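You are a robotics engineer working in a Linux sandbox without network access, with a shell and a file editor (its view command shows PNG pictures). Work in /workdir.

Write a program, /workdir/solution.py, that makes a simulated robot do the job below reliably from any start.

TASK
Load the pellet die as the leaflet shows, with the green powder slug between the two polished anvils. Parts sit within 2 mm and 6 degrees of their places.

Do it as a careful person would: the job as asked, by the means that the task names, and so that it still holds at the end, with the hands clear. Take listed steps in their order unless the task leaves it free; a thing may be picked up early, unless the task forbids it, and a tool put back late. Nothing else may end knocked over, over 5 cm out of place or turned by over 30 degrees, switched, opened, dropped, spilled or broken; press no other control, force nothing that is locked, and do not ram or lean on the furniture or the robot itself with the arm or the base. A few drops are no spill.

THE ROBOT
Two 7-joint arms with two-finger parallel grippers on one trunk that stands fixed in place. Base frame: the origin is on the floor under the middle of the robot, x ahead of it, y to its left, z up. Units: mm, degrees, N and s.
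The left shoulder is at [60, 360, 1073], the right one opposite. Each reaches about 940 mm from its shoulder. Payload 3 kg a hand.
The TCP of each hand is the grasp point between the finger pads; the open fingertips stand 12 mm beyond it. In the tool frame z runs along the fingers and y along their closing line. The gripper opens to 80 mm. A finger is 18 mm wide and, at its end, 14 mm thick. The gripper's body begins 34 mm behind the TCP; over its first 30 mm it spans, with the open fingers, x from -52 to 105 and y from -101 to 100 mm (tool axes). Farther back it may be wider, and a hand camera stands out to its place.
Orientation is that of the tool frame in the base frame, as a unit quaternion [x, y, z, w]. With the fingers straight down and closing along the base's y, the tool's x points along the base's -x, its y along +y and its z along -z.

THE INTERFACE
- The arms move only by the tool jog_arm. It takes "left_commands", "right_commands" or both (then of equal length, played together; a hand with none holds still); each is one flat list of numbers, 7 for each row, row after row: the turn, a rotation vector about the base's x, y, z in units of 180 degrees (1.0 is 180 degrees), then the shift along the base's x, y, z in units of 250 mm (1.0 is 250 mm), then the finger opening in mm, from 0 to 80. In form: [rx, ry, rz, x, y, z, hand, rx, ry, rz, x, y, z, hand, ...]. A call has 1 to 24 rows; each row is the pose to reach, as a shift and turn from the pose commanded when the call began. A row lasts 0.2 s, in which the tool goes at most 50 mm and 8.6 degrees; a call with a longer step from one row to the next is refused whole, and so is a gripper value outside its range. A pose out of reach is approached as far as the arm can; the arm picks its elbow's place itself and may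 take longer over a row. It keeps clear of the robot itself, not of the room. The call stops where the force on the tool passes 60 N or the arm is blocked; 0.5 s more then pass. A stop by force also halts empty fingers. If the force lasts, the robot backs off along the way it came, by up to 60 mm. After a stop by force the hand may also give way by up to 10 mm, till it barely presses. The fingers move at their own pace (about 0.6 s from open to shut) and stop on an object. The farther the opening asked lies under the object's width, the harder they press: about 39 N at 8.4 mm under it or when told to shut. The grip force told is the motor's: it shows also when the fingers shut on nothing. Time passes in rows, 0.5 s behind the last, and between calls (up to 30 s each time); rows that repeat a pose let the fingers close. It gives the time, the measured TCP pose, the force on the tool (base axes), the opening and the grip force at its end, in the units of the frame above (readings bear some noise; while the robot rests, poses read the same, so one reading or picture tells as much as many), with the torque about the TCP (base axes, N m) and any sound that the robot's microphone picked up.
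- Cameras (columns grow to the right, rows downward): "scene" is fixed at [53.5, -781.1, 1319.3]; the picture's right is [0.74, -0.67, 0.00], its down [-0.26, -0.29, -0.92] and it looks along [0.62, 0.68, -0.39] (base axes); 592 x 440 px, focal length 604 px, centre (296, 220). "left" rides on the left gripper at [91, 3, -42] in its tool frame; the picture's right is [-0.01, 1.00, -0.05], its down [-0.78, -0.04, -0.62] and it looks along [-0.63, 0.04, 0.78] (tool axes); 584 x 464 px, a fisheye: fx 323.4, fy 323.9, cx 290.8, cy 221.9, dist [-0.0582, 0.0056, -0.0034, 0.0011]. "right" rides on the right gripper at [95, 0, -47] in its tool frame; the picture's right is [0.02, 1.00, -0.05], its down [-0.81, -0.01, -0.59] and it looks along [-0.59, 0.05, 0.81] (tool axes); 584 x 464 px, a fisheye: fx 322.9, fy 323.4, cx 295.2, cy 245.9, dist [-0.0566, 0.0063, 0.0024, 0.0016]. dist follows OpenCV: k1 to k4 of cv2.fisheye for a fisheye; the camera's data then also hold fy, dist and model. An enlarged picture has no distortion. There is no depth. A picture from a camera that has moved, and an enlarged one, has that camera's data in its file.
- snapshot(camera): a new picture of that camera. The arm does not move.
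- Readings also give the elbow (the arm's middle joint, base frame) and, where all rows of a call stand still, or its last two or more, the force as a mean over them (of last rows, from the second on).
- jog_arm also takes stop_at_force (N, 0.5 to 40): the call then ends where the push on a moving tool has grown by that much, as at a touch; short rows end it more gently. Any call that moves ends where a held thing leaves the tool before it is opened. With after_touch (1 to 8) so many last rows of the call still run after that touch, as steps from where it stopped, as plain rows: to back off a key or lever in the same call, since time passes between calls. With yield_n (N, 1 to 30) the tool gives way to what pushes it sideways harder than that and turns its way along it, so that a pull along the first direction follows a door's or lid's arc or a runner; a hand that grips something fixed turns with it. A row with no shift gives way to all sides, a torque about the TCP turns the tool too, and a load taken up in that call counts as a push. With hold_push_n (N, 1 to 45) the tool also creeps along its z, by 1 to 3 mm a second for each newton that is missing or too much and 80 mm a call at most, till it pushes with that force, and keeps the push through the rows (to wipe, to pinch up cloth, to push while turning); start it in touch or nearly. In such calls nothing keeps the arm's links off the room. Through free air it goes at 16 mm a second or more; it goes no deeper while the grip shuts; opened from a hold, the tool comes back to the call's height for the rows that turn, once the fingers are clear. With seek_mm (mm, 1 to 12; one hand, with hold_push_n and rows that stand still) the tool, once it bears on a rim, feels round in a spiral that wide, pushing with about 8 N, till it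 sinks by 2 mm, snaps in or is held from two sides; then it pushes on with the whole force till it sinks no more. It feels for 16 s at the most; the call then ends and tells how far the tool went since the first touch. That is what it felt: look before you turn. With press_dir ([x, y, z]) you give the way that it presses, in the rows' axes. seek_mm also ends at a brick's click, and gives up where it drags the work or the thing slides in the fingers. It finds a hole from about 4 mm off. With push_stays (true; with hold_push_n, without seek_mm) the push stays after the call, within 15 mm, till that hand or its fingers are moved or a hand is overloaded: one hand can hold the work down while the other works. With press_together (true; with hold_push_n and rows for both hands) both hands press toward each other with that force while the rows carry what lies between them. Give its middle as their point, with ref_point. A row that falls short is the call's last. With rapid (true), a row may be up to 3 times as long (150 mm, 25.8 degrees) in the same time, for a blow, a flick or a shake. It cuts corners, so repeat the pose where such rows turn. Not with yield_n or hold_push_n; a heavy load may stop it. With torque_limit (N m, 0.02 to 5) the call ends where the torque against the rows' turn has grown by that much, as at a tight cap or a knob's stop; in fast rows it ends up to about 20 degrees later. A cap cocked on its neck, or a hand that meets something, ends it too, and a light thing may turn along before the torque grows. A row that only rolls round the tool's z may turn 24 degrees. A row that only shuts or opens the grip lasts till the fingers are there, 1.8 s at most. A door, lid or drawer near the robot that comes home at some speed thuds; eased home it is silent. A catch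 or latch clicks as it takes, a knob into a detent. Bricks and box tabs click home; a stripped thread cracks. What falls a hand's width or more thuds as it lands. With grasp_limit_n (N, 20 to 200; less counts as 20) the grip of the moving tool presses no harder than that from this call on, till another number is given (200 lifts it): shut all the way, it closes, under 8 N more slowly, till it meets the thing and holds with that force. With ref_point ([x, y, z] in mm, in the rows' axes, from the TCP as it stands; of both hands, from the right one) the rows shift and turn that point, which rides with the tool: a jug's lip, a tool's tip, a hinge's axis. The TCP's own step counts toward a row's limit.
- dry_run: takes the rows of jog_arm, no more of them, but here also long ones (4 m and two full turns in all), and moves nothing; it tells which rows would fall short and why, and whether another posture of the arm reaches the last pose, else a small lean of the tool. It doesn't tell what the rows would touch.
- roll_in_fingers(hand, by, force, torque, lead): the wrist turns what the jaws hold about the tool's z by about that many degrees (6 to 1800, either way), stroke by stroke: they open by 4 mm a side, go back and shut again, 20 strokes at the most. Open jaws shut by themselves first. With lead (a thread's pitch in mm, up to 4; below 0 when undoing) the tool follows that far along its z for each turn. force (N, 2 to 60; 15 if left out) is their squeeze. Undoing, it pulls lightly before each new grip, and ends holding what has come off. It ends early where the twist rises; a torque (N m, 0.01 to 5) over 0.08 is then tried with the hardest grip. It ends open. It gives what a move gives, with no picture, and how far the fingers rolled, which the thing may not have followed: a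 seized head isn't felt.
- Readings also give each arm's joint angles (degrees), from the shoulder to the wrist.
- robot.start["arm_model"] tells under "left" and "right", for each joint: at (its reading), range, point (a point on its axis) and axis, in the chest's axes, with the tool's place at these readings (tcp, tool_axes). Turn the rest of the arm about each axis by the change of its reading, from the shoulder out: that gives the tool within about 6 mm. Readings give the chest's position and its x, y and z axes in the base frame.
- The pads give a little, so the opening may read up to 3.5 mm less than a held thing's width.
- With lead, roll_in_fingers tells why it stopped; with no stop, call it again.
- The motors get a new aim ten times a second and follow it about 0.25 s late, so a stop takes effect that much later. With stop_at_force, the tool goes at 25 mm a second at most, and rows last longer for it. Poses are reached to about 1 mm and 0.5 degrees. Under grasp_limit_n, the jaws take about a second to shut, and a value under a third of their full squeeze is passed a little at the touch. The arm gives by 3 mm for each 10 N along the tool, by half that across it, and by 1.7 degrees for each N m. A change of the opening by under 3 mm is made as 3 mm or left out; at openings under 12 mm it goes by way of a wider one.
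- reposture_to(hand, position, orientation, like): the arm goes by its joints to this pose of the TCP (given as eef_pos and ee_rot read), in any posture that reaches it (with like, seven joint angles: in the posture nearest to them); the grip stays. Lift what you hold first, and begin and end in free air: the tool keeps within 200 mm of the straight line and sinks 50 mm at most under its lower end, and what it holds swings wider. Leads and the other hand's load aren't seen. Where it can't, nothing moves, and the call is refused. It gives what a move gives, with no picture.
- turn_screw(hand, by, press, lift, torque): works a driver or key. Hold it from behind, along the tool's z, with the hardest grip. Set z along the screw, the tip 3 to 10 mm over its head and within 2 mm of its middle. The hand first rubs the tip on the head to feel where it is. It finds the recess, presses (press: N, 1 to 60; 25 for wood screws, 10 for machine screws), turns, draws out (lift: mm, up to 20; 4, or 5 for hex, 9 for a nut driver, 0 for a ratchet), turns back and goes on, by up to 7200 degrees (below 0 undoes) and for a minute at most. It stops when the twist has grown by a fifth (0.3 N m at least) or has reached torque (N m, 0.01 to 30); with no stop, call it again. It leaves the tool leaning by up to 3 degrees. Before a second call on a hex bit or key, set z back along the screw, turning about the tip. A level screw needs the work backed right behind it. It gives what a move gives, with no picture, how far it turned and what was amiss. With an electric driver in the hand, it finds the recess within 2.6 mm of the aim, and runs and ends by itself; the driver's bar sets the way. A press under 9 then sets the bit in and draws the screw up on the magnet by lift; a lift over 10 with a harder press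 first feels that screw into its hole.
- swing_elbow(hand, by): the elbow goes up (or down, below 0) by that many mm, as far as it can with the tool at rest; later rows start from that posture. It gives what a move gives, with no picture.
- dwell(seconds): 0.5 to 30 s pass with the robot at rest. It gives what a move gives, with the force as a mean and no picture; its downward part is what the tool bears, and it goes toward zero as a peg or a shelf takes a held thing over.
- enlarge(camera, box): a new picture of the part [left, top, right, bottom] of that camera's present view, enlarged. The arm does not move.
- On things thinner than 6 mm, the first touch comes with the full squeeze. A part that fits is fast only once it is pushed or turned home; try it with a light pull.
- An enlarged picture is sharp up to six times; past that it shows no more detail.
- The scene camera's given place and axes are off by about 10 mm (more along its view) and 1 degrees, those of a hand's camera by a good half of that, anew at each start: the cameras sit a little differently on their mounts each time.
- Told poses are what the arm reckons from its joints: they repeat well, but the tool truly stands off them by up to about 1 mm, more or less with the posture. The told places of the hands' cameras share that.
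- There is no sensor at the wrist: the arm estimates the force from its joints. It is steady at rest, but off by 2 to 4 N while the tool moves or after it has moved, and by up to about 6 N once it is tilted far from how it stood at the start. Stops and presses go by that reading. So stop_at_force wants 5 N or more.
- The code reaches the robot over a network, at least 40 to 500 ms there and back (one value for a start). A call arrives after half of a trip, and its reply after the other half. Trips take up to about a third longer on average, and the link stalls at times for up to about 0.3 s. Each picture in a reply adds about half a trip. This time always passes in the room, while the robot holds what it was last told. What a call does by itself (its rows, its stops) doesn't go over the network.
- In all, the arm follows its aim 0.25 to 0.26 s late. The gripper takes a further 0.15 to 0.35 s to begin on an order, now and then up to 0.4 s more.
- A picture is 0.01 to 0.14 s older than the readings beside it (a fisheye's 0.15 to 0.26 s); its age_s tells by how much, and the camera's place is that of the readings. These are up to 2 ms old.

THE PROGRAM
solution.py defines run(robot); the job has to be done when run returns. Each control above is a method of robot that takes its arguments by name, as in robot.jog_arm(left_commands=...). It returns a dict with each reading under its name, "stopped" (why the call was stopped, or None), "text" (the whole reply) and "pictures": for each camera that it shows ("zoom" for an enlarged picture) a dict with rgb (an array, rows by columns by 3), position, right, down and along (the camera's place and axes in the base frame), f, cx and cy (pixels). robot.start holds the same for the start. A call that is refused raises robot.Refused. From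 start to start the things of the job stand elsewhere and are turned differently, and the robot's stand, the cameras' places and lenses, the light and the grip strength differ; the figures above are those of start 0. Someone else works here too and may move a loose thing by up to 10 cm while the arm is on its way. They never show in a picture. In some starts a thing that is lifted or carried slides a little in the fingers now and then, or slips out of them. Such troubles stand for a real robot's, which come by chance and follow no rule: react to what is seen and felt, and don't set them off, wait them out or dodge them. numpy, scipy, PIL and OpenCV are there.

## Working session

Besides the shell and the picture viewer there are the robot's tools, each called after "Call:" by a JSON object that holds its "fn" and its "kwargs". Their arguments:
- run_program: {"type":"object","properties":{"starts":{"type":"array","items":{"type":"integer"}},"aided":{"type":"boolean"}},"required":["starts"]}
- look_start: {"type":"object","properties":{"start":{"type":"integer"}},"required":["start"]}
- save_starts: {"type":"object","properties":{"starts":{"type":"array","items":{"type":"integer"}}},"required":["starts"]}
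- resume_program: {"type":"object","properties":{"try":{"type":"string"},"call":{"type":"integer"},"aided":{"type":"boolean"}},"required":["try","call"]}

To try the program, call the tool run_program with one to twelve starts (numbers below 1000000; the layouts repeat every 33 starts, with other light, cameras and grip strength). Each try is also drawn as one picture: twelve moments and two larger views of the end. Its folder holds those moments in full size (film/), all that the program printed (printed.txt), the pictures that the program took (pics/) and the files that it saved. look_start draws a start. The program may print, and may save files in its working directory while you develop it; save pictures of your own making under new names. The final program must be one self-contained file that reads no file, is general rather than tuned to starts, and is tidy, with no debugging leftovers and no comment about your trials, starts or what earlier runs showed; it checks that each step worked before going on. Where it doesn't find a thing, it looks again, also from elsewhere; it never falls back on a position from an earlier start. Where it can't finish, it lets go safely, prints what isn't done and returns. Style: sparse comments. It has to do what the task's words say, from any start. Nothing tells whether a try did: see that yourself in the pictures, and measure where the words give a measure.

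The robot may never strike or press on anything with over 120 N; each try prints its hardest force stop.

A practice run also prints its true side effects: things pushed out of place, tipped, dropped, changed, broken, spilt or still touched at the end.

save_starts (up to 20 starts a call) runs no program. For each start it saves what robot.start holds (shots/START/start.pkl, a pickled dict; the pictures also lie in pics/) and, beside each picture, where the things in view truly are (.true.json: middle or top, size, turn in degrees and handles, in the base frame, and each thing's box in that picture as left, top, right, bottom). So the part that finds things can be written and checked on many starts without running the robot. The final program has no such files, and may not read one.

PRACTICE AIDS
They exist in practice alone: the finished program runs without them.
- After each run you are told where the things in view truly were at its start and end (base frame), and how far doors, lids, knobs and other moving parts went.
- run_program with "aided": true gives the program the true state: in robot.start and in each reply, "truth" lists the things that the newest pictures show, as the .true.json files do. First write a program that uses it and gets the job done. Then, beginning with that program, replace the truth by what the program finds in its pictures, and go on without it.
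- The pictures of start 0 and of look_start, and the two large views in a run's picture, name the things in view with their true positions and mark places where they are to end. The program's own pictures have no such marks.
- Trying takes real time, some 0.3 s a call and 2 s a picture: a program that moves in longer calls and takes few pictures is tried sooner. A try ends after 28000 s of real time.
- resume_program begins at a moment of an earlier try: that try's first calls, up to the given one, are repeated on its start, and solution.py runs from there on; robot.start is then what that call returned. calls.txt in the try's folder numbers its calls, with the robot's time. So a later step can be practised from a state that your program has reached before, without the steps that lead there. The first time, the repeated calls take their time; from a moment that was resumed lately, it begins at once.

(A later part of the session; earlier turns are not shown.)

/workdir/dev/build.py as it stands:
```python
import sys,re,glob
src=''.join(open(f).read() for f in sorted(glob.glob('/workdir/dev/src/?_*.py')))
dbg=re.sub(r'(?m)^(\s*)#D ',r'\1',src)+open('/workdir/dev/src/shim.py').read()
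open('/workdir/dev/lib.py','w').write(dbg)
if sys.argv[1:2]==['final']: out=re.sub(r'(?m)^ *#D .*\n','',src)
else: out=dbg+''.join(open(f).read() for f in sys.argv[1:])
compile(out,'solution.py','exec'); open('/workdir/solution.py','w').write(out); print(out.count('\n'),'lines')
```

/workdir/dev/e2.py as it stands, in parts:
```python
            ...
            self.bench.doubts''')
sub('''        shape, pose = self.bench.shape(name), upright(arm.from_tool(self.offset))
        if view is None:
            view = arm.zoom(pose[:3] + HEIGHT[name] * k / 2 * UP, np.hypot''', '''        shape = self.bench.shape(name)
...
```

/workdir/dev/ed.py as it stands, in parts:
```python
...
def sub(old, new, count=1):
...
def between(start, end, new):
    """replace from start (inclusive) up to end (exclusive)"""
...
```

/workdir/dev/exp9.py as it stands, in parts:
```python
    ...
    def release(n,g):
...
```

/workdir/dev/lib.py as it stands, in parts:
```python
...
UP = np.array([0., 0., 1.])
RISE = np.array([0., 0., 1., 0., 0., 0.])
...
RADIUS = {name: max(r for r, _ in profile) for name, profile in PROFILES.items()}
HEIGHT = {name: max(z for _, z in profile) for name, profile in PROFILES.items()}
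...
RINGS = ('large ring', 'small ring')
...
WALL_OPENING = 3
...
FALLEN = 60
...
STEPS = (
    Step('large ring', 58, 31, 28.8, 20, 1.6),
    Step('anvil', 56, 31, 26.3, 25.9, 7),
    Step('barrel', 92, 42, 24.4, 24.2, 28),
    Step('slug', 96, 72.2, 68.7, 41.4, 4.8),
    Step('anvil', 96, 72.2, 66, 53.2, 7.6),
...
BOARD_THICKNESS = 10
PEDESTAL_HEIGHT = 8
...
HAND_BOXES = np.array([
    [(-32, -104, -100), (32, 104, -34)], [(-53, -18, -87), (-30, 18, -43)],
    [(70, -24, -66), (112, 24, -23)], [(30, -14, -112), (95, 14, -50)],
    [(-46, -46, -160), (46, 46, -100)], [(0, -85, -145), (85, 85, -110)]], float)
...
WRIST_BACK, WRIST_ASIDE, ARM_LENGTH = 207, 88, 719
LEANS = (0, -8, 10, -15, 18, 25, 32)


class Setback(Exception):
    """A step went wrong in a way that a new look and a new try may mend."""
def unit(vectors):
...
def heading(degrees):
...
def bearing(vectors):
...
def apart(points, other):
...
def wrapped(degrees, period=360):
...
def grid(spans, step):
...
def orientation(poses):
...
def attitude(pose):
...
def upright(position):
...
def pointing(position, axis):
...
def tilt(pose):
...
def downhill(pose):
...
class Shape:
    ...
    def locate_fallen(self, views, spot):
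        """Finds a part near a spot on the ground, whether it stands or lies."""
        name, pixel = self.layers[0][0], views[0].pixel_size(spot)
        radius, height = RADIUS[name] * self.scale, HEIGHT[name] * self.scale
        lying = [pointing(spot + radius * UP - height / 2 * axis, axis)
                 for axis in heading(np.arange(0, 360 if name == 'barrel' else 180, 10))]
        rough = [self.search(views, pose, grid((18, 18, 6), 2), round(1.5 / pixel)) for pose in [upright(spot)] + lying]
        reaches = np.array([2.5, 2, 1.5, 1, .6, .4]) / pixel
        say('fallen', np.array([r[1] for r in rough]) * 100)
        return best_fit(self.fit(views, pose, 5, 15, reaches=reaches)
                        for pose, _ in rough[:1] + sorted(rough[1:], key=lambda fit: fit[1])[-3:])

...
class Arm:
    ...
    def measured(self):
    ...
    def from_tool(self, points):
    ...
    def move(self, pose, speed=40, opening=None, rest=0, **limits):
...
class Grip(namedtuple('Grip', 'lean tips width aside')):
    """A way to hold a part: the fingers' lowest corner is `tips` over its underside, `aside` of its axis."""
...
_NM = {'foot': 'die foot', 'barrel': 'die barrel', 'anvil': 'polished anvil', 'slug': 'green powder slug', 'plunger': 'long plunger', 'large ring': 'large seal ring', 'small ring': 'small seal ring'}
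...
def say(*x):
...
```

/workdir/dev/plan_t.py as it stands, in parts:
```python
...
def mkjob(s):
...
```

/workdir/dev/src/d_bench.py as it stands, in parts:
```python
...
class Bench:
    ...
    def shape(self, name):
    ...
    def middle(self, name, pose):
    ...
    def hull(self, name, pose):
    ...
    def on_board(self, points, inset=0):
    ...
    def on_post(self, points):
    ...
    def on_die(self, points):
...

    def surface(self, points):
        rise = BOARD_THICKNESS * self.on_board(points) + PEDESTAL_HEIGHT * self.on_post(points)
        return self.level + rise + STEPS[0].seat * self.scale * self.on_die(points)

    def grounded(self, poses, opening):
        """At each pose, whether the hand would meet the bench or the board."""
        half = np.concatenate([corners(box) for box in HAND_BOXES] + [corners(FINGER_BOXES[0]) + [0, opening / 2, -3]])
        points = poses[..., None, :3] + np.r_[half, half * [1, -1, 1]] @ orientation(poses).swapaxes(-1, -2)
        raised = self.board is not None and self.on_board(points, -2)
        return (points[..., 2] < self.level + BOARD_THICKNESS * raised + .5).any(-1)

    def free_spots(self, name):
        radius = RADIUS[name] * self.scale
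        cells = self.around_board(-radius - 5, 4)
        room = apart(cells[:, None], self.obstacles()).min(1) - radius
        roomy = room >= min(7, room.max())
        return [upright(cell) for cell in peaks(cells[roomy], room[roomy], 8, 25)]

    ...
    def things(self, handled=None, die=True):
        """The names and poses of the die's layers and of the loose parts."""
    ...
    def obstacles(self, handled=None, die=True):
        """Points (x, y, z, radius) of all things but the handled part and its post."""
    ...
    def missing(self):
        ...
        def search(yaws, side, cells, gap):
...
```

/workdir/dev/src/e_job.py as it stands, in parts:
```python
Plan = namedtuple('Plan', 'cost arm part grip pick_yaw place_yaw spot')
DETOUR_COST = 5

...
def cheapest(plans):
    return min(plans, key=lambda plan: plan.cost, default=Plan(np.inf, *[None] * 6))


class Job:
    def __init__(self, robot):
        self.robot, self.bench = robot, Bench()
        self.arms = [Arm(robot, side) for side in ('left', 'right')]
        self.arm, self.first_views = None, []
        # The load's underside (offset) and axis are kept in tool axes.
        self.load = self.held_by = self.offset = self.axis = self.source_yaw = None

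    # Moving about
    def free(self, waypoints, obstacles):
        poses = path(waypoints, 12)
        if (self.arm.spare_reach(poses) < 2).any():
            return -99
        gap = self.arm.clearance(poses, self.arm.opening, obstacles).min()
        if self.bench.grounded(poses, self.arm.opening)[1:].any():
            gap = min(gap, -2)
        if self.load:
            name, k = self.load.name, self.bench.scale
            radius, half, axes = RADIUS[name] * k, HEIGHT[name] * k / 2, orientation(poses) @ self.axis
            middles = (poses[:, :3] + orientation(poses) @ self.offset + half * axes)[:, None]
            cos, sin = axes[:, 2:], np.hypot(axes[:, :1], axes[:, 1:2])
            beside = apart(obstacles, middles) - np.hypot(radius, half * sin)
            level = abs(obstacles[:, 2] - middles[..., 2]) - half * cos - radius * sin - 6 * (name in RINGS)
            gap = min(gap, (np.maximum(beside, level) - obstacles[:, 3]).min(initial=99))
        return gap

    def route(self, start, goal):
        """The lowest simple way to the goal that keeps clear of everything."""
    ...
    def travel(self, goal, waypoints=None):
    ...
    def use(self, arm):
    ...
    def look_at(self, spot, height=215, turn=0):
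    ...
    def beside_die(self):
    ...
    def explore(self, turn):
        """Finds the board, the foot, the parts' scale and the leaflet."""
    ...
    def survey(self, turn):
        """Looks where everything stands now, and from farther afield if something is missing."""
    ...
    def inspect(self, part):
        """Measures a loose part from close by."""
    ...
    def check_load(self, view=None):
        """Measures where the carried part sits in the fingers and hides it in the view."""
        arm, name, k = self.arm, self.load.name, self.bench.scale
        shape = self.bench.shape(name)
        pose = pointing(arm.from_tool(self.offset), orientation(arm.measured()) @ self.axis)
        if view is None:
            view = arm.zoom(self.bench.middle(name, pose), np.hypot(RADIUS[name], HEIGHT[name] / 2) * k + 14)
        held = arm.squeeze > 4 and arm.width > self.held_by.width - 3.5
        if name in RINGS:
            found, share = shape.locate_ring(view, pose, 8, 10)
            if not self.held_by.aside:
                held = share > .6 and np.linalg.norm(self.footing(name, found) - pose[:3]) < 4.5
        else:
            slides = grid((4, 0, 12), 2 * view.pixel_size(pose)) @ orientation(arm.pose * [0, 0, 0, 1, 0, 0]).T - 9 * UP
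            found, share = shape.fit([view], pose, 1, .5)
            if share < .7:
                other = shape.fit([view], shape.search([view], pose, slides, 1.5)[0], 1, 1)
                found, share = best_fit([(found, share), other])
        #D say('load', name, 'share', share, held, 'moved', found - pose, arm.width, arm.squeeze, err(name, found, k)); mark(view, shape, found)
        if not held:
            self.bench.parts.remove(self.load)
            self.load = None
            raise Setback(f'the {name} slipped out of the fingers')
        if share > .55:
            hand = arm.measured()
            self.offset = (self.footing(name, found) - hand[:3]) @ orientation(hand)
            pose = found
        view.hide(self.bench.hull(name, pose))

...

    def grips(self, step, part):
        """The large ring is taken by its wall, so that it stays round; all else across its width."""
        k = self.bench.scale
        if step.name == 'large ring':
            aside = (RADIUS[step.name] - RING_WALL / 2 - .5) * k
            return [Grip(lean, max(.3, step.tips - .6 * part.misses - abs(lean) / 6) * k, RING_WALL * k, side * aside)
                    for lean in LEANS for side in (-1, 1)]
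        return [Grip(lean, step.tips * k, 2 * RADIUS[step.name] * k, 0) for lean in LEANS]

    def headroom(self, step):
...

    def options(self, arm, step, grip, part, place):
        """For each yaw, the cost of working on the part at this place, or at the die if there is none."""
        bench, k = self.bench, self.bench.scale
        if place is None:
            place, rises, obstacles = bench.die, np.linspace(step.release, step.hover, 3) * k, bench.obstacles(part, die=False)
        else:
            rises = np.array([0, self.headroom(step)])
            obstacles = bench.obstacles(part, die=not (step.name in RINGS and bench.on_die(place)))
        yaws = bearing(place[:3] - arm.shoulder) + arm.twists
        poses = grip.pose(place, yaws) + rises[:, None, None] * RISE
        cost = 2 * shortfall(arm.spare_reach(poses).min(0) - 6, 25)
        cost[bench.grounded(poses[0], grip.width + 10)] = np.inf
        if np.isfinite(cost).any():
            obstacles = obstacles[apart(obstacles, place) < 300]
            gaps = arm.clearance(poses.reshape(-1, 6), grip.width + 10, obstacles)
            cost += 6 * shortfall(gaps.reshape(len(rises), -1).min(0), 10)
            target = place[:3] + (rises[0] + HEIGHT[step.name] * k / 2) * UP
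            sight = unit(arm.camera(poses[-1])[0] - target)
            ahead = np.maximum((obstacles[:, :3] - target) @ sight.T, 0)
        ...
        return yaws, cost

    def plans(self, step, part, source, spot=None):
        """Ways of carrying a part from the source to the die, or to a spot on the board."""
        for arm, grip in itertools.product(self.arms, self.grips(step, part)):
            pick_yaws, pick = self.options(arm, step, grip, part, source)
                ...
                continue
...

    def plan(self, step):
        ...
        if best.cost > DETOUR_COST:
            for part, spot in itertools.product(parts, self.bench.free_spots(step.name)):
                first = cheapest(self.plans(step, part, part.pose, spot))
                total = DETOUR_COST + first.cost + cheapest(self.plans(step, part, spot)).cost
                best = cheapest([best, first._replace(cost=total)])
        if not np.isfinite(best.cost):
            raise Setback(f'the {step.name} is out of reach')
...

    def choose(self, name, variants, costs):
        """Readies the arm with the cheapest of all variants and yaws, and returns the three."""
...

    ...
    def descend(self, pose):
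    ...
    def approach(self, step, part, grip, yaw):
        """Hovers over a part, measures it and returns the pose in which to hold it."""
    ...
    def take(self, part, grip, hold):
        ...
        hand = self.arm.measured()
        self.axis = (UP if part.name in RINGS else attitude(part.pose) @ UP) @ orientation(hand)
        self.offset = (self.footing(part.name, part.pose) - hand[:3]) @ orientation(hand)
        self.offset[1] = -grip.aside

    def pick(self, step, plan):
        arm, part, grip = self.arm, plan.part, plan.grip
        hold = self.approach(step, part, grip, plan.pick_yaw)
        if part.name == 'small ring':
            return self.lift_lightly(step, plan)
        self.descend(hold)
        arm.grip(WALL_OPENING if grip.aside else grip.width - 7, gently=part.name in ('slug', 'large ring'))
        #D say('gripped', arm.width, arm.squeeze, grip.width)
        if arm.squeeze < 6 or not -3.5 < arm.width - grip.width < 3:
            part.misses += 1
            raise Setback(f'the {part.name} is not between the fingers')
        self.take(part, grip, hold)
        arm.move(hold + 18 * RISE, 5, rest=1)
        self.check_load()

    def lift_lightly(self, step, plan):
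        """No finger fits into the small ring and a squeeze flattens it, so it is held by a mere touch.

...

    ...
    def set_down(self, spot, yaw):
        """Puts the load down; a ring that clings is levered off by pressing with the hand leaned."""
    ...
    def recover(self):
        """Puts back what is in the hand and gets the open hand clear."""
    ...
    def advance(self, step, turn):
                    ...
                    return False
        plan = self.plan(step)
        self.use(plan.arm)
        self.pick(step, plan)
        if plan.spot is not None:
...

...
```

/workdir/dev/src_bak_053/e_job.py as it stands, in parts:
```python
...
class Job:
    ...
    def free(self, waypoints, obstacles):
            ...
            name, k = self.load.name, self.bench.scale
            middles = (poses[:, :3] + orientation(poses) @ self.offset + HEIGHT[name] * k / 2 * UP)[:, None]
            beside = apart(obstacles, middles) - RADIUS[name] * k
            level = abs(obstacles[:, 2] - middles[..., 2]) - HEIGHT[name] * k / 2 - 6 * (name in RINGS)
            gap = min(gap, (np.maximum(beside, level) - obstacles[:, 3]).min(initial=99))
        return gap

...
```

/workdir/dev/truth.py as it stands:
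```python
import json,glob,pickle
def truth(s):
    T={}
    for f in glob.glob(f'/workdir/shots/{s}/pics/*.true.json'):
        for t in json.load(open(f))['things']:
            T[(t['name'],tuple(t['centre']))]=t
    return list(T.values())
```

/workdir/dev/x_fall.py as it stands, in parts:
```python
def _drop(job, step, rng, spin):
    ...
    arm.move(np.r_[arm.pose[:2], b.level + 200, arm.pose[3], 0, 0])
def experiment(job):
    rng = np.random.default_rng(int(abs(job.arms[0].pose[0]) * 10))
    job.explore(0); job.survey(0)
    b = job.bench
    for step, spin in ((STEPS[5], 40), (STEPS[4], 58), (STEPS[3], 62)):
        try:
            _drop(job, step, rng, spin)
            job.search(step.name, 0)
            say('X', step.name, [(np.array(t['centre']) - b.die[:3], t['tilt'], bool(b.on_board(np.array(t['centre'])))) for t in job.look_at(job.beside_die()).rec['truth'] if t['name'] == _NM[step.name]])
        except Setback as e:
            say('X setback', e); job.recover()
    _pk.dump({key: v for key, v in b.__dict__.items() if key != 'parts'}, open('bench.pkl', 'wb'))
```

```bash
cd /workdir/dev && cat > e4.py <<'EOF'
from ed import *
sub('''        rough = [self.search(views, pose, grid((18, 18, 6), 2), round(1.5 / pixel)) for pose in [upright(spot)] + lying]
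''', '''        shifts = grid((12 + height / 4, 12 + height / 4, 6), 2)
        rough = [self.search(views, pose, shifts, round(1.5 / pixel)) for pose in [upright(spot)] + lying]
''')
sub('''Plan = namedtuple('Plan', 'cost arm part grip pick_yaw place_yaw spot')
''', '''Plan = namedtuple('Plan', 'cost arm part grip pick_yaw place_yaw spot place_lean', defaults=[None] * 7)
''')
sub("default=Plan(np.inf, *[None] * 6))", "default=Plan(np.inf))")
sub('''    def choose(self, name, variants, costs):''', '''    def flank(self, name, pose):
        """Where to hold a part that lies on its side: the point under its axis, near its top end."""
        k = self.bench.scale
        return upright(pose[:3] + attitude(pose) @ UP * .78 * HEIGHT[name] * k - RADIUS[name] * k * UP)

    def uprightings(self, step, part, pose):
        """Ways of standing a fallen part on a free spot; it may be left to rock the last degrees itself."""
        radius, flank = RADIUS[part.name] * self.bench.scale, self.flank(part.name, pose)
        toppling = np.degrees(np.arctan2(2 * RADIUS[part.name], HEIGHT[part.name]))
        spots = self.bench.free_spots(part.name)
        for arm, lean in itertools.product(self.arms, (-18, -10, 0, 32, 40, 47)):
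            grip, way = Grip(lean, radius - 7, 2 * radius, 0), -1 if lean > 0 else 1
            pick_yaws, pick = self.options(arm, step, grip, part, flank, bearing(way * downhill(pose)))
            if not np.isfinite(pick).any():
                continue
            hold = grip.pose(flank, pick_yaws[pick.argmin()])
            offset = (pose[:3] - hold[:3]) @ orientation(hold)
            for rest, spot in itertools.product(toppling * np.array([.1, .35, .6]), spots):
                turned = grip._replace(lean=lean + way * (tilt(pose) - rest), tips=0)
                hand = turned.pose(np.zeros(5), 0)
                tips = radius * np.sin(np.radians(rest)) - (hand[:3] + orientation(hand) @ offset)[2]
                place_yaws, place = self.options(arm, step, turned._replace(tips=tips), part, spot)
                place += abs(place_yaws - hold[3]) / 250 + 3 * rest / toppling + (turned.lean / 50) ** 4
                yield Plan(pick.min() + place.min(), arm, part, grip, hold[3], place_yaws[place.argmin()], spot, turned.lean)

    def choose(self, name, variants, costs):''')
sub('''    def options(self, arm, step, grip, part, place):
        """For each yaw, the cost''', '''    def options(self, arm, step, grip, part, place, only_yaw=None):
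        """For each yaw, the cost''')
sub('''        yaws = bearing(place[:3] - arm.shoulder) + arm.twists
''', '''        yaws = bearing(place[:3] - arm.shoulder) + arm.twists
        if only_yaw is not None:
            yaws = only_yaw + np.array([-360, 0, 360])
''')
sub('''    def lift_lightly(self, step, plan):''', '''    def stand_up(self, step, part):
        """Takes a fallen part by its side and turns it upright; both ends of a pin are alike."""
        bench, poses = self.bench, [part.pose]
        if part.name != 'barrel':
            poses.append(pointing(2 * bench.middle(part.name, part.pose) - part.pose[:3], -attitude(part.pose) @ UP))
        choices = [(cheapest(self.uprightings(step, part, pose)), pose) for pose in poses]
        plan, part.pose = min(choices, key=lambda choice: choice[0].cost)
        if not np.isfinite(plan.cost):
            raise Setback(f'the fallen {part.name} is out of reach')
        #D say('STAND', part.name, plan.cost, plan.arm.side, part.pose, 'leans', plan.grip.lean, plan.place_lean, 'yaws', plan.pick_yaw, plan.place_yaw, plan.spot)
        self.use(plan.arm)
        self.arm.opening = round(plan.grip.width + 10)
        self.travel(plan.grip.pose(self.flank(part.name, part.pose), plan.pick_yaw) + (plan.grip.width / 2 + 20) * RISE)
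        self.inspect(part)
        self.grasp(part, plan.grip, plan.grip.pose(self.flank(part.name, part.pose), plan.pick_yaw))
        self.held_by, self.source_yaw, part.pose = plan.grip._replace(lean=plan.place_lean), plan.place_yaw, plan.spot
        self.set_down(plan.spot, plan.place_yaw)

    def lift_lightly(self, step, plan):''')
sub('''    def pick(self, step, plan):
        arm, part, grip = self.arm, plan.part, plan.grip
        hold = self.approach(step, part, grip, plan.pick_yaw)
        if part.name == 'small ring':
            return self.lift_lightly(step, plan)
        self.descend(hold)
''', '''    def pick(self, step, plan):
        hold = self.approach(step, plan.part, plan.grip, plan.pick_yaw)
        if step.name == 'small ring':
            self.lift_lightly(plan)
        else:
            self.grasp(plan.part, plan.grip, hold)

    def grasp(self, part, grip, hold):
        arm = self.arm
        self.descend(hold)
''')
sub("def lift_lightly(self, step, plan):", "def lift_lightly(self, plan):")
sub('''        plan = self.plan(step)
        self.use(plan.arm)
''', '''            if part.name == step.name and tilt(part.pose) > FALLEN:
                self.stand_up(step, part)
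                return False
        plan = self.plan(step)
        self.use(plan.arm)
''')
sub('''            gap = min(gap, (np.maximum(beside, level) - obstacles[:, 3]).min(initial=99))
''', '''            gap = min(gap, (np.maximum(beside, level) - obstacles[:, 3]).min(initial=99))
            if (middles[..., 2] - half * cos - radius * sin < self.bench.ground(middles) - 3).any():
                gap = min(gap, -2)
''')
sub('''        raised = self.board is not None and self.on_board(points, -2)
        return (points[..., 2] < self.level + BOARD_THICKNESS * raised + .5).any(-1)
''', '''        return (points[..., 2] < self.ground(points, -2) + .5).any(-1)
''')
sub('''    def surface(self, points):
        rise = BOARD_THICKNESS * self.on_board(points) + PEDESTAL_HEIGHT * self.on_post(points)
        return self.level + rise + STEPS[0].seat * self.scale * self.on_die(points)
''', '''    def ground(self, points, inset=0):
        return self.level + BOARD_THICKNESS * (self.board is not None and self.on_board(points, inset))

    def surface(self, points):
        rise = PEDESTAL_HEIGHT * self.on_post(points) + STEPS[0].seat * self.scale * self.on_die(points)
        return self.ground(points) + rise
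''')
EOF
python3 e4.py && python3 build.py && cat > up_t.py <<'EOF'
from plan_t import *
rng=np.random.default_rng(int(sys.argv[1])); res={}
for s in range(int(sys.argv[1]),33,2):
  o=''
  for n in (1,3,4,5):
    j=mkjob(s)
    if not j: break
    b=j.bench;k=b.scale
    for st in STEPS[:n]:
        b.parts.remove([p for p in b.parts if p.name==st.name][0]); b.layers.append((st.name,st.seat))
    st=STEPS[n]; p=[p for p in b.parts if p.name==st.name][0]; b.parts.remove(p)
    while 1:
        c=p.pose[:3]+unit(b.die[:3]-p.pose[:3])*rng.uniform(60,120)+rng.normal(0,22,3); c[2]=b.ground(c)+RADIUS[st.name]*k; ax=heading(rng.uniform(0,360))
        pose=pointing(c-ax*HEIGHT[st.name]*k/2,ax); H=b.hull(st.name,pose)
        if len(set(b.on_board(H)))==1 and all(apart(H,q).min()>RADIUS[m]*k and apart(c,q)>(RADIUS[m]+10)*k for m,q in b.things()) and not b.on_post(H).any(): break
    p.pose=pose; b.parts.append(p); t=time.time()
    P=cheapest(pl for q in (pose,pointing(c+ax*HEIGHT[st.name]*k/2,-ax)) for pl in j.uprightings(st,p,q))
    o+=' %s d%.0f %s'%(st.name[:2],apart(c,b.die),'%.1f/%d/%d'%(P.cost,P.grip.lean,P.place_lean) if np.isfinite(P.cost) else 'INF'+('place' if P.grip else 'pick'))
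  if o: print(s,o,'%.0fs'%(time.time()-t),flush=True)
EOF
(python3 up_t.py 0 > f1.txt 2>&1 & python3 up_t.py 1 > f2.txt 2>&1; wait); cat f1.txt f2.txt | cut -c1-140
```

```text
1646 lines
0  an d91 4.5/-18/41 sl d70 INFpick an d122 3.8/40/-19 pl d58 INFpick 0s
2  an d154 INFpick sl d65 INFpick an d224 INFpick pl d81 INFpick 0s
4  an d52 INFpick sl d124 INFpick an d74 1.6/47/-25 pl d127 4.2/-18/58 0s
6  an d68 INFpick sl d94 1.5/47/-22 an d105 1.6/47/-25 pl d85 INFpick 0s
8  an d77 INFpick sl d66 INFpick an d134 9.1/-10/49 pl d74 INFpick 0s
10  an d85 5.8/32/-27 sl d55 INFpick an d156 INFpick pl d95 INFpick 0s
12  an d132 6.0/40/-19 sl d165 1.6/47/-22 an d55 INFpick pl d81 INFpick 0s
14  an d169 INFpick sl d131 INFpick an d77 INFpick pl d96 INFpick 0s
16  an d72 INFpick sl d103 INFpick an d64 INFpick pl d65 INFpick 0s
18  an d93 INFpick sl d77 INFpick an d59 INFplace pl d59 INFplace 0s
20  an d134 2.7/32/-27 sl d91 5.6/0/55 an d146 2.3/-18/41 pl d106 INFpick 0s
26  an d103 1.6/47/-25 sl d56 INFpick an d142 2.7/-18/41 pl d63 INFpick 0s
30  an d155 3.2/-10/49 sl d83 INFpick an d166 INFpick pl d59 INFpick 0s
32  an d101 INFpick sl d65 INFpick an d109 INFpick pl d55 INFpick 0s
1  an d88 INFpick sl d66 INFpick an d63 INFpick pl d61 INFpick 0s
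7  an d99 2.7/-18/41 sl d57 INFpick an d83 INFpick pl d89 INFpick 0s
9  an d89 INFpick sl d168 2.6/32/-23 an d70 INFpick pl d65 INFpick 0s
11  an d120 2.8/47/-25 sl d76 2.0/32/-23 an d84 INFpick pl d81 INFplace 0s
13  an d110 6.7/47/-25 sl d97 INFpick an d54 INFpick pl d76 INFpick 0s
15  an d70 2.9/-10/49 sl d71 INFpick an d117 1.3/47/-25 pl d60 INFpick 0s
17  an d121 INFplace sl d75 INFpick an d151 INFpick pl d110 INFpick 0s
19  an d70 INFpick sl d102 2.8/32/-23 an d80 INFpick pl d66 INFpick 0s
21  an d122 4.5/32/-27 sl d133 INFpick an d83 INFpick pl d120 INFpick 0s
23  an d114 INFpick sl d110 1.9/47/-22 an d56 INFpick pl d74 INFpick 0s
25  an d139 INFplace sl d151 INFpick an d65 4.9/47/-25 pl d130 2.4/47/-35 0s
27  an d129 INFpick sl d71 INFpick an d80 INFpick pl d75 4.1/40/-36 0s
29  an d92 INFpick sl d126 INFpick an d63 INFpick pl d84 INFpick 0s
31  an d196 3.3/-10/49 sl d160 INFpick an d69 INFpick pl d51 INFpick 0s
```

```bash
cd /workdir/dev && cat > up_t2.py <<'EOF'
from plan_t import *
rng=np.random.default_rng(int(sys.argv[1])); res={}
for s in range(int(sys.argv[1]),33,2):
  for n in (1,3,4,5,5,5):
    j=mkjob(s)
    if not j: break
    b=j.bench;k=b.scale
    for st in STEPS[:n]:
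        b.parts.remove([p for p in b.parts if p.name==st.name][0]); b.layers.append((st.name,st.seat))
    st=STEPS[n]; p=[p for p in b.parts if p.name==st.name][0]; b.parts.remove(p)
    while 1:
        c=p.pose[:3]+unit(b.die[:3]-p.pose[:3])*rng.uniform(60,120)+rng.normal(0,22,3); c[2]=b.ground(c)+RADIUS[st.name]*k; be=rng.uniform(0,360); ax=heading(be)
        pose=pointing(c-ax*HEIGHT[st.name]*k/2,ax); H=b.hull(st.name,pose)
        if len(set(b.on_board(H)))==1 and all(apart(H,q).min()>RADIUS[m]*k and apart(c,q)>(RADIUS[m]+10)*k for m,q in b.things()) and not b.on_post(H).any(): break
    p.pose=pose; b.parts.append(p); r=RADIUS[st.name]*k
    def feas(leans,skew,alongs,tips):
        for arm,lean,al in itertools.product(j.arms,leans,alongs):
            y,cst=j.options(arm,st,Grip(lean,tips,2*r+(skew/2 if n==5 and skew<90 else 4),0),p,upright(c-r*UP+al*ax))
            if np.isfinite(cst[abs(wrapped(y-be,180))<=skew]).any(): return 1
        return 0
    L=(-18,-10,0,10,20,32,40,47); al=(-16,0,16) if n==5 else (0,)
    res.setdefault((n,st.name),[]).append([feas(L,4,al,3),feas(L,20,al,3),feas(L,40,al,3),feas(L,60,al,3),feas(L,90,al,3),feas(L,40,al,7),feas(LEANS,90,(0,),st.tips),feas(L,90,(0,),st.tips),feas(L,90,(0,),st.tips+4)])
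for key,v in res.items(): print(key,np.round(np.mean(v,0)*100))
EOF
(python3 up_t2.py 0 > f1.txt 2>&1 & python3 up_t2.py 1 > f2.txt 2>&1; wait); cat f1.txt f2.txt | cut -c1-140
```

```text
(1, 'anvil') [ 71.  86.  93.  93. 100.  93. 100. 100. 100.]
(3, 'slug') [43. 43. 64. 79. 86. 79. 71. 86. 93.]
(4, 'anvil') [36. 43. 50. 64. 64. 57. 79. 86. 86.]
(5, 'plunger') [21. 31. 33. 48. 67. 33. 76. 76. 81.]
(1, 'anvil') [ 43.  43.  64.  79.  79.  71.  86.  86. 100.]
(3, 'slug') [21. 36. 50. 57. 79. 57. 79. 86. 86.]
(4, 'anvil') [14. 21. 43. 50. 57. 50. 64. 64. 86.]
(5, 'plunger') [29. 31. 50. 55. 74. 52. 74. 74. 79.]
```

```bash
cd /workdir/dev && python3 - <<'EOF'
from ed import *
sub('''    [(-32, -104, -100), (32, 104, -34)], [(-53, -18, -87), (-30, 18, -43)],
''','''    [(-23, -104, -50), (23, 104, -34)], [(-27, -104, -64), (27, 104, -50)],
    [(-32, -104, -100), (32, 104, -64)], [(-53, -18, -87), (-23, 18, -43)],
''')
EOF
python3 build.py; sed -i 's/2\*r+(skew\/2 if n==5 and skew<90 else 4)/2*r+(skew\/2 if n==5 and skew<90 else 34 if n==5 and tips<8 else 4)/' up_t2.py
sed -i 's/append(\[feas.*/append([feas(L,4,al,3),feas(L,20,al,3),feas(L,40,al,3),feas(L,40,al,7),feas(L,90,(0,),3),feas(L,90,(0,),7),feas(LEANS,90,(0,),st.tips),feas(L,90,(0,),st.tips),feas(L,90,(0,),(HEIGHT[st.name]-4.5)*k)])/' up_t2.py
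(python3 up_t2.py 0 > f1.txt 2>&1 & python3 up_t2.py 1 > f2.txt 2>&1; wait); cat f1.txt f2.txt | cut -c1-140; ls /workdir/runs/049_start20/ /workdir/runs/049_start20/film | head -40
```

```text
1647 lines
(1, 'anvil') [ 71.  86.  93.  93. 100. 100. 100. 100. 100.]
(3, 'slug') [43. 50. 79. 79. 86. 86. 79. 86. 86.]
(4, 'anvil') [36. 43. 57. 64. 79. 86. 79. 86. 86.]
(5, 'plunger') [ 21.  31.  33.  36.  60.  60.  81.  76. 100.]
(1, 'anvil') [ 43.  43.  71.  71.  86.  86.  86.  86. 100.]
(3, 'slug') [21. 57. 64. 57. 79. 79. 79. 86. 86.]
(4, 'anvil') [14. 29. 50. 50. 71. 64. 71. 71. 86.]
(5, 'plunger') [29. 33. 50. 52. 64. 64. 74. 74. 90.]
/workdir/runs/049_start20/:
calls.txt
film
film.png
out.txt
pics
printed.txt
solution.py
views.pkl

/workdir/runs/049_start20/film:
00_0s.png
01_25s.png
02_50s.png
03_82s.png
04_107s.png
05_136s.png
06_169s.png
07_215s.png
08_269s.png
09_355s.png
10_442s.png
11_528s.png
```

```bash
cd /workdir/dev && cat > e5.py <<'EOF'
from ed import *
sub('''Plan = namedtuple('Plan', 'cost arm part grip pick_yaw place_yaw spot place_lean', defaults=[None] * 7)
''', '''Plan = namedtuple('Plan', 'cost arm part grip pick_yaw place_yaw spot', defaults=[None] * 6)
Righting = namedtuple('Righting', 'cost arm grip hold release')
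# Holds on a fallen part: how far along it, and how far the fingers are turned off its axis.
SQUARE_HOLDS = [(.78, 0), (.95, 0)]
SKEW_HOLDS = [(.95, skew) for skew in (0, 15, -15, 30, -30)] + [(.85, 48), (.85, -48), (.5, 70), (.5, -70), (.5, 90)]
''')
sub('''        # The load's underside (offset) and axis are kept in tool axes.
        self.load = self.held_by = self.offset = self.axis = self.source_yaw = None
''', '''        self.load = self.held_by = self.offset = self.source_yaw = None
''')
between('''            radius, half, axes = RADIUS[name] * k''', '''        return gap

    def route''', '''            middles = (poses[:, :3] + orientation(poses) @ self.offset + HEIGHT[name] * k / 2 * UP)[:, None]
            beside = apart(obstacles, middles) - RADIUS[name] * k
            level = abs(obstacles[:, 2] - middles[..., 2]) - HEIGHT[name] * k / 2 - 6 * (name in RINGS)
            gap = min(gap, (np.maximum(beside, level) - obstacles[:, 3]).min(initial=99))
''')
sub('''        shape = self.bench.shape(name)
        pose = pointing(arm.from_tool(self.offset), orientation(arm.measured()) @ self.axis)
''', '''        shape, pose = self.bench.shape(name), upright(arm.from_tool(self.offset))
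''')
sub('''        self.axis = (UP if part.name in RINGS else attitude(part.pose) @ UP) @ orientation(hand)
''', '')
between('''    def flank(self, name, pose):''', '''    def choose(self, name''', '''    def rightings(self, step, part, holds, tilts):
        """Ways of taking a fallen part by its side and releasing it on a free spot at one of the tilts.

        Both ends of a pin are alike. A part that is left lying should point at the robot.
        """
        radius, height = RADIUS[part.name] * self.bench.scale, HEIGHT[part.name] * self.bench.scale
        axis, spots = attitude(part.pose) @ UP, self.bench.free_spots(.9 * height)
        poses = [part.pose] + [pointing(part.pose[:3] + height * axis, -axis)] * (part.name != 'barrel')
        for arm, pose, lean, way, (share, skew) in itertools.product(self.arms, poses, ALL_LEANS, (1, -1), holds):
            width = np.interp(abs(skew), (0, 55), (2 * radius, np.hypot(2 * radius, height)))
            grip = Grip(lean, radius - 7, width, 0)
            flank = upright(pose[:3] + share * height * attitude(pose) @ UP - radius * UP)
            pick_yaws, pick = self.options(arm, step, grip, part, flank, bearing(way * downhill(pose)) + skew)
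            hold = grip.pose(flank, pick_yaws[pick.argmin()])
            for last_tilt, spot in itertools.product(tilts, spots):
                turned = grip._replace(lean=lean + way * (tilt(pose) - last_tilt), tips=0)
                if not np.isfinite(pick).any() or abs(turned.lean) > 65:
                    continue
                hand = turned.pose(np.zeros(5), 0)
                underside = hand[:3] + orientation(hand) @ orientation(hold).T @ (pose[:3] - hold[:3])
                turned = turned._replace(tips=radius * np.sin(np.radians(last_tilt)) - underside[2])
                yaws, cost = self.options(arm, step, turned, part, spot)
                cost += pick.min() + 3 * share + abs(skew) / 25 + 3 * last_tilt / max(tilts) + (turned.lean / 50) ** 4
                cost += (wrapped(yaws - skew * (share == .5) - bearing(spot), 180) / 25) ** 2 * (last_tilt > FALLEN)
                yield Righting(cost.min(), arm, grip, hold, turned.pose(spot, yaws[cost.argmin()]))

''')
between('''    def stand_up(self, step, part):''', '''    def lift_lightly(''', '''    def stand_up(self, step, part):
        """Stands a fallen part on the board, or first lays it where the hand has room for that."""
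        toppling = np.degrees(np.arctan2(2 * RADIUS[part.name], HEIGHT[part.name]))
        plan = cheapest(self.rightings(step, part, SQUARE_HOLDS, toppling * np.array([.1, .35, .6])))
        if not np.isfinite(plan.cost):
            plan = cheapest(self.rightings(step, part, SKEW_HOLDS, [90]))
        if not np.isfinite(plan.cost):
            raise Setback(f'the fallen {part.name} is out of reach')
        #D say('STAND', part.name, plan.cost, plan.arm.side, part.pose, plan.grip.width, plan.hold, plan.release)
        self.use(plan.arm)
        arm, seen_at = self.arm, part.pose
        arm.opening = round(plan.grip.width + 10)
        self.travel(plan.hold + (RADIUS[part.name] + 20) * RISE)
        self.inspect(part)
        self.grasp(part, plan.grip, plan.hold + np.r_[(part.pose - seen_at)[:3], 0, 0, 0])
        arm.move(arm.pose + 90 * RISE, 20)
        part.pose = upright(plan.release[:3] + orientation(plan.release) @ self.offset - 3 * UP)
        self.held_by, self.source_yaw = self.held_by._replace(lean=plan.release[4]), plan.release[3]
        self.set_down(part.pose, self.source_yaw)
        self.bench.parts.remove(part)

''')
between('''        arm.grip(WALL_OPENING if grip.aside else grip.width - 7''', '''        arm.move(hold + 18 * RISE, 5, rest=1)''', '''        fallen = tilt(part.pose) > FALLEN
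        least = min(2 * RADIUS[part.name], HEIGHT[part.name]) * self.bench.scale if fallen else grip.width
        arm.grip(WALL_OPENING if grip.aside else least - 7, gently=part.name in ('slug', 'large ring'))
        #D say('gripped', arm.width, arm.squeeze, grip.width)
        if arm.squeeze < 6 or not least - 3.5 < arm.width < grip.width + 3:
            part.misses += 1
            raise Setback(f'the {part.name} is not between the fingers')
        self.take(part, grip._replace(width=arm.width) if fallen else grip, hold)
''')
sub('''    def free_spots(self, name):
        radius = RADIUS[name] * self.scale
''', '''    def free_spots(self, radius):
''')
sub("self.bench.free_spots(step.name)", "self.bench.free_spots(RADIUS[step.name] * self.bench.scale)")
sub('''LEANS = (0, -8, 10, -15, 18, 25, 32)
''', '''LEANS = (0, -8, 10, -15, 18, 25, 32)
ALL_LEANS = LEANS + (-20, 40, 47)
''')
sub('''    def grips(self, step, part):
        """The large ring is taken by its wall, so that it stays round; all else across its width."""
''', '''    def grips(self, step, part, cramped):
        """The large ring is taken by its wall, so that it stays round; all else across its width."""
''')
sub('''        return [Grip(lean, step.tips * k, 2 * RADIUS[step.name] * k, 0) for lean in LEANS]
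''', '''        tips = max(step.tips, HEIGHT[step.name] * .9 - 4) if cramped else step.tips
        return [Grip(lean, tips * k, 2 * RADIUS[step.name] * k, 0) for lean in (ALL_LEANS if cramped else LEANS)]
''')
sub("def plans(self, step, part, source, spot=None):", "def plans(self, step, part, source, spot=None, cramped=False):")
sub("self.grips(step, part)):", "self.grips(step, part, cramped)):")
sub('''                first = cheapest(self.plans(step, part, part.pose, spot))
''', '''                first = cheapest(self.plans(step, part, part.pose, spot))
                if first.cost > 2 * DETOUR_COST:
                    first = cheapest([first, *self.plans(step, part, part.pose, spot, cramped=True)])
''')
EOF
python3 e5.py && python3 build.py && python3 - <<'EOF'
s=open('up_t.py').read()
i=s.index('    P=cheapest'); j=s.index('  if o:')
s=s[:i]+'''    top=np.degrees(np.arctan2(2*RADIUS[st.name],HEIGHT[st.name])); P=cheapest(j.rightings(st,p,SQUARE_HOLDS,top*np.array([.1,.35,.6]))); r='D'
    if not np.isfinite(P.cost):
        P=cheapest(j.rightings(st,p,SKEW_HOLDS,[90])); r='-'
        if np.isfinite(P.cost):
            sk=wrapped(bearing(ax)-P.hold[3],180); T=orientation(P.release)@orientation(P.hold+[0,0,0,sk*(abs(sk)<55),0,0]).T
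            p.pose=pointing(P.release[:3]+T@(pose[:3]-P.hold[:3]),T@ax)
            r='R'+('D' if np.isfinite(cheapest(j.rightings(st,p,SQUARE_HOLDS,top*np.array([.1,.35,.6]))).cost) else '-')
    o+=' %s%.0f:%s'%(st.name[:2],apart(c,b.die),r); res.setdefault(n,[]).append(r)
'''+"for n,v in res.items(): print(n,Counter(v))\nprint(time.time()-t)\n"
open('up_t.py','w').write(s.replace('(1,3,4,5)','(1,3,4,5,5,5)'))
EOF
time (python3 up_t.py 0 > f1.txt 2>&1 & python3 up_t.py 1 > f2.txt 2>&1; wait); cat f1.txt f2.txt | cut -c1-140
```

```text
1653 lines
1 Counter({'D': 11, 'RD': 3})
3 Counter({'D': 7, 'RD': 5, '-': 2})
4 Counter({'D': 6, 'RD': 4, '-': 4})
5 Counter({'-': 20, 'RD': 16, 'D': 6})
0.8439762592315674
1 Counter({'RD': 9, 'D': 4, '-': 1})
3 Counter({'RD': 6, 'D': 5, '-': 3})
4 Counter({'RD': 7, '-': 5, 'D': 2})
5 Counter({'RD': 22, '-': 14, 'D': 6})
3.709374189376831
real	2m49.539s
user	4m54.695s
sys	0m2.506s
```

```bash
cd /workdir/dev && python3 - <<'EOF'
s=open('up_t.py').read()
i=s.index('    top=np')
s=s[:i].replace('(1,3,4,5,5,5)','(5,5,5)')+'''    F=lambda H=SKEW_HOLDS: next(j.rightings(st,p,H,[90]),None) is not None
    if F(): continue
    r=[]
    g=b.grounded; b.grounded=lambda poses,o: g(poses+8*RISE,o); r.append(F()); b.grounded=g
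    l=b.layers; b.layers=l[:2]; r.append(F()); b.layers=l[2:]; r.append(F()); b.layers=l
    lf=b.leaflet; b.leaflet=lf[:0]; r.append(F()); b.leaflet=lf
    r.append(F([(sh,sk) for sh in (.5,.7,.85,1.0,1.06) for sk in range(-90,91,10) if abs(sk)<=60 or sh==.5]))
    print(s,'d%.0f'%apart(c,b.die),'dx%.0f'%(c-b.die[:3])[0],'x%.0f'%c[0],'radial%.0f'%abs(wrapped(bearing(ax)-bearing(c-b.die[:3]),180)),' '.join(n for n,v in zip(('ground','barrel','foot','leaflet','finer'),r) if v),flush=True)
'''
open('up_t3.py','w').write(s)
EOF
time (python3 up_t3.py 0 > f1.txt 2>&1 & python3 up_t3.py 1 > f2.txt 2>&1; wait); cat f1.txt f2.txt | cut -c1-140
```

```text
0 d58 dx52 x724 radial82 barrel foot
0 d70 dx56 x728 radial39 ground
0 d67 dx65 x737 radial29 barrel
2 d59 dx33 x744 radial80 foot finer
4 d64 dx44 x691 radial44 ground foot finer
6 d85 dx73 x833 radial66 
8 d68 dx47 x788 radial54 barrel
10 d79 dx49 x787 radial39 ground foot
12 d68 dx42 x778 radial5 
16 d69 dx51 x789 radial65 ground
16 d62 dx27 x764 radial83 finer
26 d107 dx92 x875 radial70 ground barrel
32 d59 dx11 x810 radial81 
32 d59 dx29 x828 radial84 
32 d59 dx16 x816 radial74 
1 d73 dx72 x752 radial35 barrel leaflet
13 d76 dx72 x905 radial52 
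13 d50 dx21 x855 radial74 
13 d67 dx11 x845 radial49 leaflet
15 d72 dx34 x774 radial43 barrel finer
17 d103 dx56 x740 radial70 ground barrel finer
21 d83 dx54 x714 radial42 ground barrel finer
21 d81 dx62 x722 radial29 ground barrel
23 d66 dx41 x816 radial6 ground
25 d65 dx57 x805 radial43 barrel leaflet
25 d57 dx46 x794 radial89 barrel foot finer
27 d93 dx80 x795 radial25 barrel
29 d84 dx84 x720 radial78 barrel finer
real	2m11.507s
user	3m58.712s
sys	0m0.737s
```

```bash
cd /workdir/dev && python3 - <<'EOF'
from ed import *
sub("SKEW_HOLDS = [(.95, skew) for skew in (0, 15, -15, 30, -30)] + [(.85, 48), (.85, -48), (.5, 70), (.5, -70), (.5, 90)]",
"SKEW_HOLDS = [(.97 if abs(skew) < 40 else .85 if abs(skew) < 60 else .5, skew) for skew in range(-80, 91, 10)]")
s=open('x_fall.py').read()
s=s[:s.index('def experiment')]+'''def experiment(job):
    global SQUARE_HOLDS
    rng = np.random.default_rng(int(abs(job.arms[0].pose[0]) * 10)); SQ = SQUARE_HOLDS
    job.explore(0); job.survey(0)
    b = job.bench
    _pk.dump({key: v for key, v in b.__dict__.items() if key != 'parts'}, open('bench.pkl', 'wb'))
    def report(step): say('X', step.name, [(np.array(t['centre']) - b.die[:3], t['tilt'], bool(b.on_board(np.array(t['centre'])))) for t in job.look_at(job.beside_die()).rec['truth'] if t['name'] == _NM[step.name]])
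    for step, spin in ((STEPS[5], 40), (STEPS[4], 58), (STEPS[3], 64)):
        try:
            _drop(job, step, rng, spin); report(step)
            for i in range(4):
                job.survey(0)
                if step.name in b.missing(): job.search(step.name, 0)
                P = [p for p in b.parts if p.name == step.name and tilt(p.pose) > FALLEN]
                if not P: break
                SQUARE_HOLDS = SQ if i or rng.random() < .4 else []
                job.stand_up(step, P[0]); report(step)
        except Setback as e:
            say('X setback', e); job.recover()
'''
open('x_fall.py','w').write(s)
EOF
python3 build.py x_fall.py
```

```text
1681 lines
```

Call:
{"fn": "run_program", "kwargs": {"starts": [36,42], "aided": true}}

```text
start 36: the program ran to its end; ended at 137 s after 115 calls; force stops 0; side effects: die anvil was dropped, not set down; picture: runs/054_start36/film.png
truly, at the start (base frame, mm): die foot middle [749.0, -226.0, 867.0], turned -104.0 degrees; large seal ring middle [724.0, 97.0, 870.0], turned -151.0 degrees; polished anvil middle [714.0, -28.0, 868.0], turned -149.0 degrees; die barrel middle [794.0, 76.0, 885.0], turned 122.0 degrees; green powder slug middle [793.0, -60.0, 866.0], turned -47.0 degrees; polished anvil middle [731.0, -122.0, 868.0], turned -105.0 degrees; long plunger middle [788.0, -118.0, 886.0], turned 112.0 degrees; small seal ring middle [720.0, 16.0, 870.0], turned 4.0 degrees; die parts board middle [761.0, -13.0, 860.0], turned -91.0 degrees; die leaflet middle [781.0, -523.0, 983.0], turned -91.0 degrees
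truly, at the end (base frame, mm): die foot middle [749.0, -226.0, 867.0], turned -104.0 degrees; large seal ring middle [724.0, 97.0, 870.0], turned -151.0 degrees; polished anvil middle [713.0, -109.0, 868.0], turned -159.0 degrees; die barrel middle [794.0, 76.0, 885.0], turned 122.0 degrees; green powder slug middle [783.0, -25.0, 870.0], turned -138.0 degrees; polished anvil middle [731.0, -122.0, 868.0], turned -105.0 degrees; long plunger middle [763.0, -136.0, 886.0], turned 111.0 degrees; small seal ring middle [720.0, 16.0, 870.0], turned 4.0 degrees; die parts board middle [761.0, -13.0, 860.0], turned -91.0 degrees; balance tare button middle [997.0, -17.0, 901.0], slid to -0.0 (shut 0.0, open 3.0); balance power switch middle [998.0, 123.0, 900.0], turned to -7.0 degrees (shut -7.0, open 7.0); hot plate stirrer heat dial middle [979.0, -156.0, 907.0], turned to 81.5 degrees (shut 0.0, open 240.0); glass rod middle [929.0, -177.0, 854.0], turned -91.0 degrees; hot plate stirrer power switch middle [979.0, -208.0, 900.0], turned to -7.0 degrees (shut -7.0, open 7.0); hot plate stirrer speed dial middle [977.0, -260.0, 907.0], turned to 222.1 degrees (shut 0.0, open 240.0); main bench first top drawer middle [866.0, -90.0, 678.0], slid to 0.0 (shut 0.0, open 370.0)
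truly, parts that move: balance tare button slides from 0 (shut) to 3 (open) mm: -0 at the start, -0 to -0 on the way, -0 at the end; hot plate stirrer heat dial turns from 0 (shut) to 240 (open) degrees: 81.5 at the start, 81.5 to 81.5 on the way, 81.5 at the end; balance power switch turns from -7 (shut) to 7 (open) degrees: -7 at the start, -7 to -7 on the way, -7 at the end; hot plate stirrer power switch turns from -7 (shut) to 7 (open) degrees: -7 at the start, -7 to -7 on the way, -7 at the end; hot plate stirrer speed dial turns from 0 (shut) to 240 (open) degrees: 222.1 at the start, 222.1 to 222.1 on the way, 222.1 at the end; main bench first top drawer slides from 0 (shut) to 370 (open) mm: 0 at the start, 0 to 0 on the way, 0 at the end

start 42: the program ran to its end; ended at 156 s after 137 calls; force stops 0; side effects: die slug was dropped, not set down; picture: runs/054_start42/film.png
truly, at the start (base frame, mm): die foot middle [621.0, -174.0, 868.0], turned 130.0 degrees; large seal ring middle [652.0, 180.0, 873.0], turned 174.0 degrees; polished anvil middle [618.0, 32.0, 870.0], turned -126.0 degrees; die barrel middle [717.0, 155.0, 887.0], turned -137.0 degrees; green powder slug middle [705.0, 49.0, 868.0], turned 14.0 degrees; polished anvil middle [637.0, -25.0, 870.0], turned 162.0 degrees; long plunger middle [717.0, -24.0, 888.0], turned 69.0 degrees; small seal ring middle [642.0, 103.0, 873.0], turned -4.0 degrees; die parts board middle [682.0, 70.0, 863.0], turned -97.0 degrees; die leaflet middle [669.0, -470.0, 984.0], turned -95.0 degrees; balance power switch middle [934.0, 152.0, 900.0], turned to -7.0 degrees (shut -7.0, open 7.0); balance tare button middle [920.0, 17.0, 900.0], slid to -0.0 (shut 0.0, open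 3.0); chalk suspension tube middle [850.0, -326.0, 904.0], turned -96.0 degrees; chalk suspension tube middle [841.0, -401.0, 904.0], turned -96.0 degrees
truly, at the end (base frame, mm): die foot middle [621.0, -174.0, 868.0], turned 130.0 degrees; large seal ring middle [652.0, 180.0, 873.0], turned 174.0 degrees; polished anvil middle [618.0, 32.0, 870.0], turned -126.0 degrees; die barrel middle [717.0, 155.0, 887.0], turned -137.0 degrees; green powder slug middle [645.0, -110.0, 858.0], turned -81.0 degrees; polished anvil middle [605.0, -80.0, 862.0], turned 168.0 degrees; long plunger middle [681.0, -62.0, 888.0], turned 68.0 degrees; small seal ring middle [642.0, 103.0, 873.0], turned -4.0 degrees; die parts board middle [682.0, 70.0, 863.0], turned -97.0 degrees; glass rod middle [836.0, -138.0, 855.0], turned -96.0 degrees; hot plate stirrer heat dial middle [890.0, -123.0, 907.0], turned to 82.9 degrees (shut 0.0, open 240.0); hot plate stirrer power switch middle [886.0, -174.0, 899.0], turned to -7.0 degrees (shut -7.0, open 7.0); hot plate stirrer speed dial middle [879.0, -224.0, 907.0], turned to 178.1 degrees (shut 0.0, open 240.0); chalk suspension tube middle [850.0, -326.0, 904.0], turned -96.0 degrees; die leaflet middle [669.0, -470.0, 984.0], turned -95.0 degrees; balance tare button middle [920.0, 17.0, 900.0], slid to -0.0 (shut 0.0, open 3.0)
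truly, parts that move: balance power switch turns from -7 (shut) to 7 (open) degrees: -7 at the start, -7 to -7 on the way, -7 at the end; balance tare button slides from 0 (shut) to 3 (open) mm: -0 at the start, -0 to -0 on the way, -0 at the end; hot plate stirrer heat dial turns from 0 (shut) to 240 (open) degrees: 82.9 at the start, 82.9 to 82.9 on the way, 82.9 at the end; hot plate stirrer power switch turns from -7 (shut) to 7 (open) degrees: -7 at the start, -7 to -7 on the way, -7 at the end; hot plate stirrer speed dial turns from 0 (shut) to 240 (open) degrees: 178.1 at the start, 178.1 to 178.1 on the way, 178.1 at the end; main bench first top drawer slides from 0 (shut) to 370 (open) mm: 0 at the start, 0 to 0 on the way, 0 at the end; balance pan slides from -1 (shut) to 6 (open) mm: 0 at the start, 0 to 0 on the way, 0 at the end
```

```bash
cd /workdir && for f in runs/054*/out.txt; do echo == $f; grep -E " (X|SEARCH|STAND|STOP|novelties) |inspect.*tilt|Error" $f | cut -c1-200; done
```

```text
== runs/054_start36/out.txt
63 #13 STOP out of reach [778.6 -136.2 926.8 175.9 14.4 0.0] aim [779.2 -136.2 935.6 172.5 40.0 0.0] [-0.700 -0.400 -1.800] 21.30 50.30 [13.8 70.9 8.2 24.2 -2.5 98.5 21.4]
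70 #14 X plunger [[[24.1 86.6 35.7] 0 True]]
93 #18 STOP out of reach [720.5 -95.5 961.2 239.7 28.5 -0.2] aim [722.3 -94.5 969.3 228.8 58.0 0.0] [-1.800 -1.000 0.200] 19.40 49.00 [25.8 66.7 3.5 27.3 -18.8 110.1 -34.5]
101 #19 X anvil [[[-26.9 114.6 17.7] 0 True] [[-8.9 101.6 17.7] 0 True]]
125 #23 STOP out of reach [770.9 -123.4 957.5 183.1 13.6 -0.0] aim [772.7 -122.4 969.3 187.3 64.0 0.0] [0.600 -0.500 1.200] 19.40 18.70 [16.4 69.2 4.5 22.7 -0.7 101.4 15.2]
132 #24 X slug [[[43.1 199.6 19.7] 90 True]]
== runs/054_start42/out.txt
51 #13 STOP out of reach [690.4 -63.6 927.5 173.8 13.3 0.2] aim [691.4 -64.6 937.2 165.2 40.0 0.0] [3.20 -0.600 -1.500] 19.90 28.20 [29.6 70.8 10.5 24.7 -3.7 96.6 27.8]
57 #14 X plunger [[[54.1 106.4 36.4] 0 True]]
75 #18 STOP out of reach [631.3 -69.7 907.3 163.6 25.0 -0.2] aim [632.3 -70.2 914.5 153.1 58.0 0.0] [3.00 0.100 -1.200] 19.30 27.90 [31.6 70.6 10.4 27.6 -1.5 105.7 20.6]
81 #19 X anvil [[[-7.9 199.4 18.4] 0 True] [[-20.9 87.4 10.4] 90 False]]
105 #23 STOP out of reach [658.5 -74.5 959.3 136.4 15.9 0.3] aim [659.6 -74.9 970.6 151.0 64.0 0.0] [3.80 1.300 0.300] 19.10 18.40 [34.8 65.6 5.5 28.7 -6.5 101.5 -6.1]
111 #24 X slug [[[18.1 58.4 6.4] 180 False]]
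144 #34 novelties [[[16.2 58.5 0.0] 0.797] [[-20.5 88.2 0.0] 0.710] [[132.6 145.0 0.0] 0.450] [[194.6 -129.7 0.0] 0.308]]
156 #36 SEARCH slug share 0.974 [644.2 -110.7 851.4 -0.5 -0.1] ERR[-0.9 -0.6 -0.4] tilt 180
```

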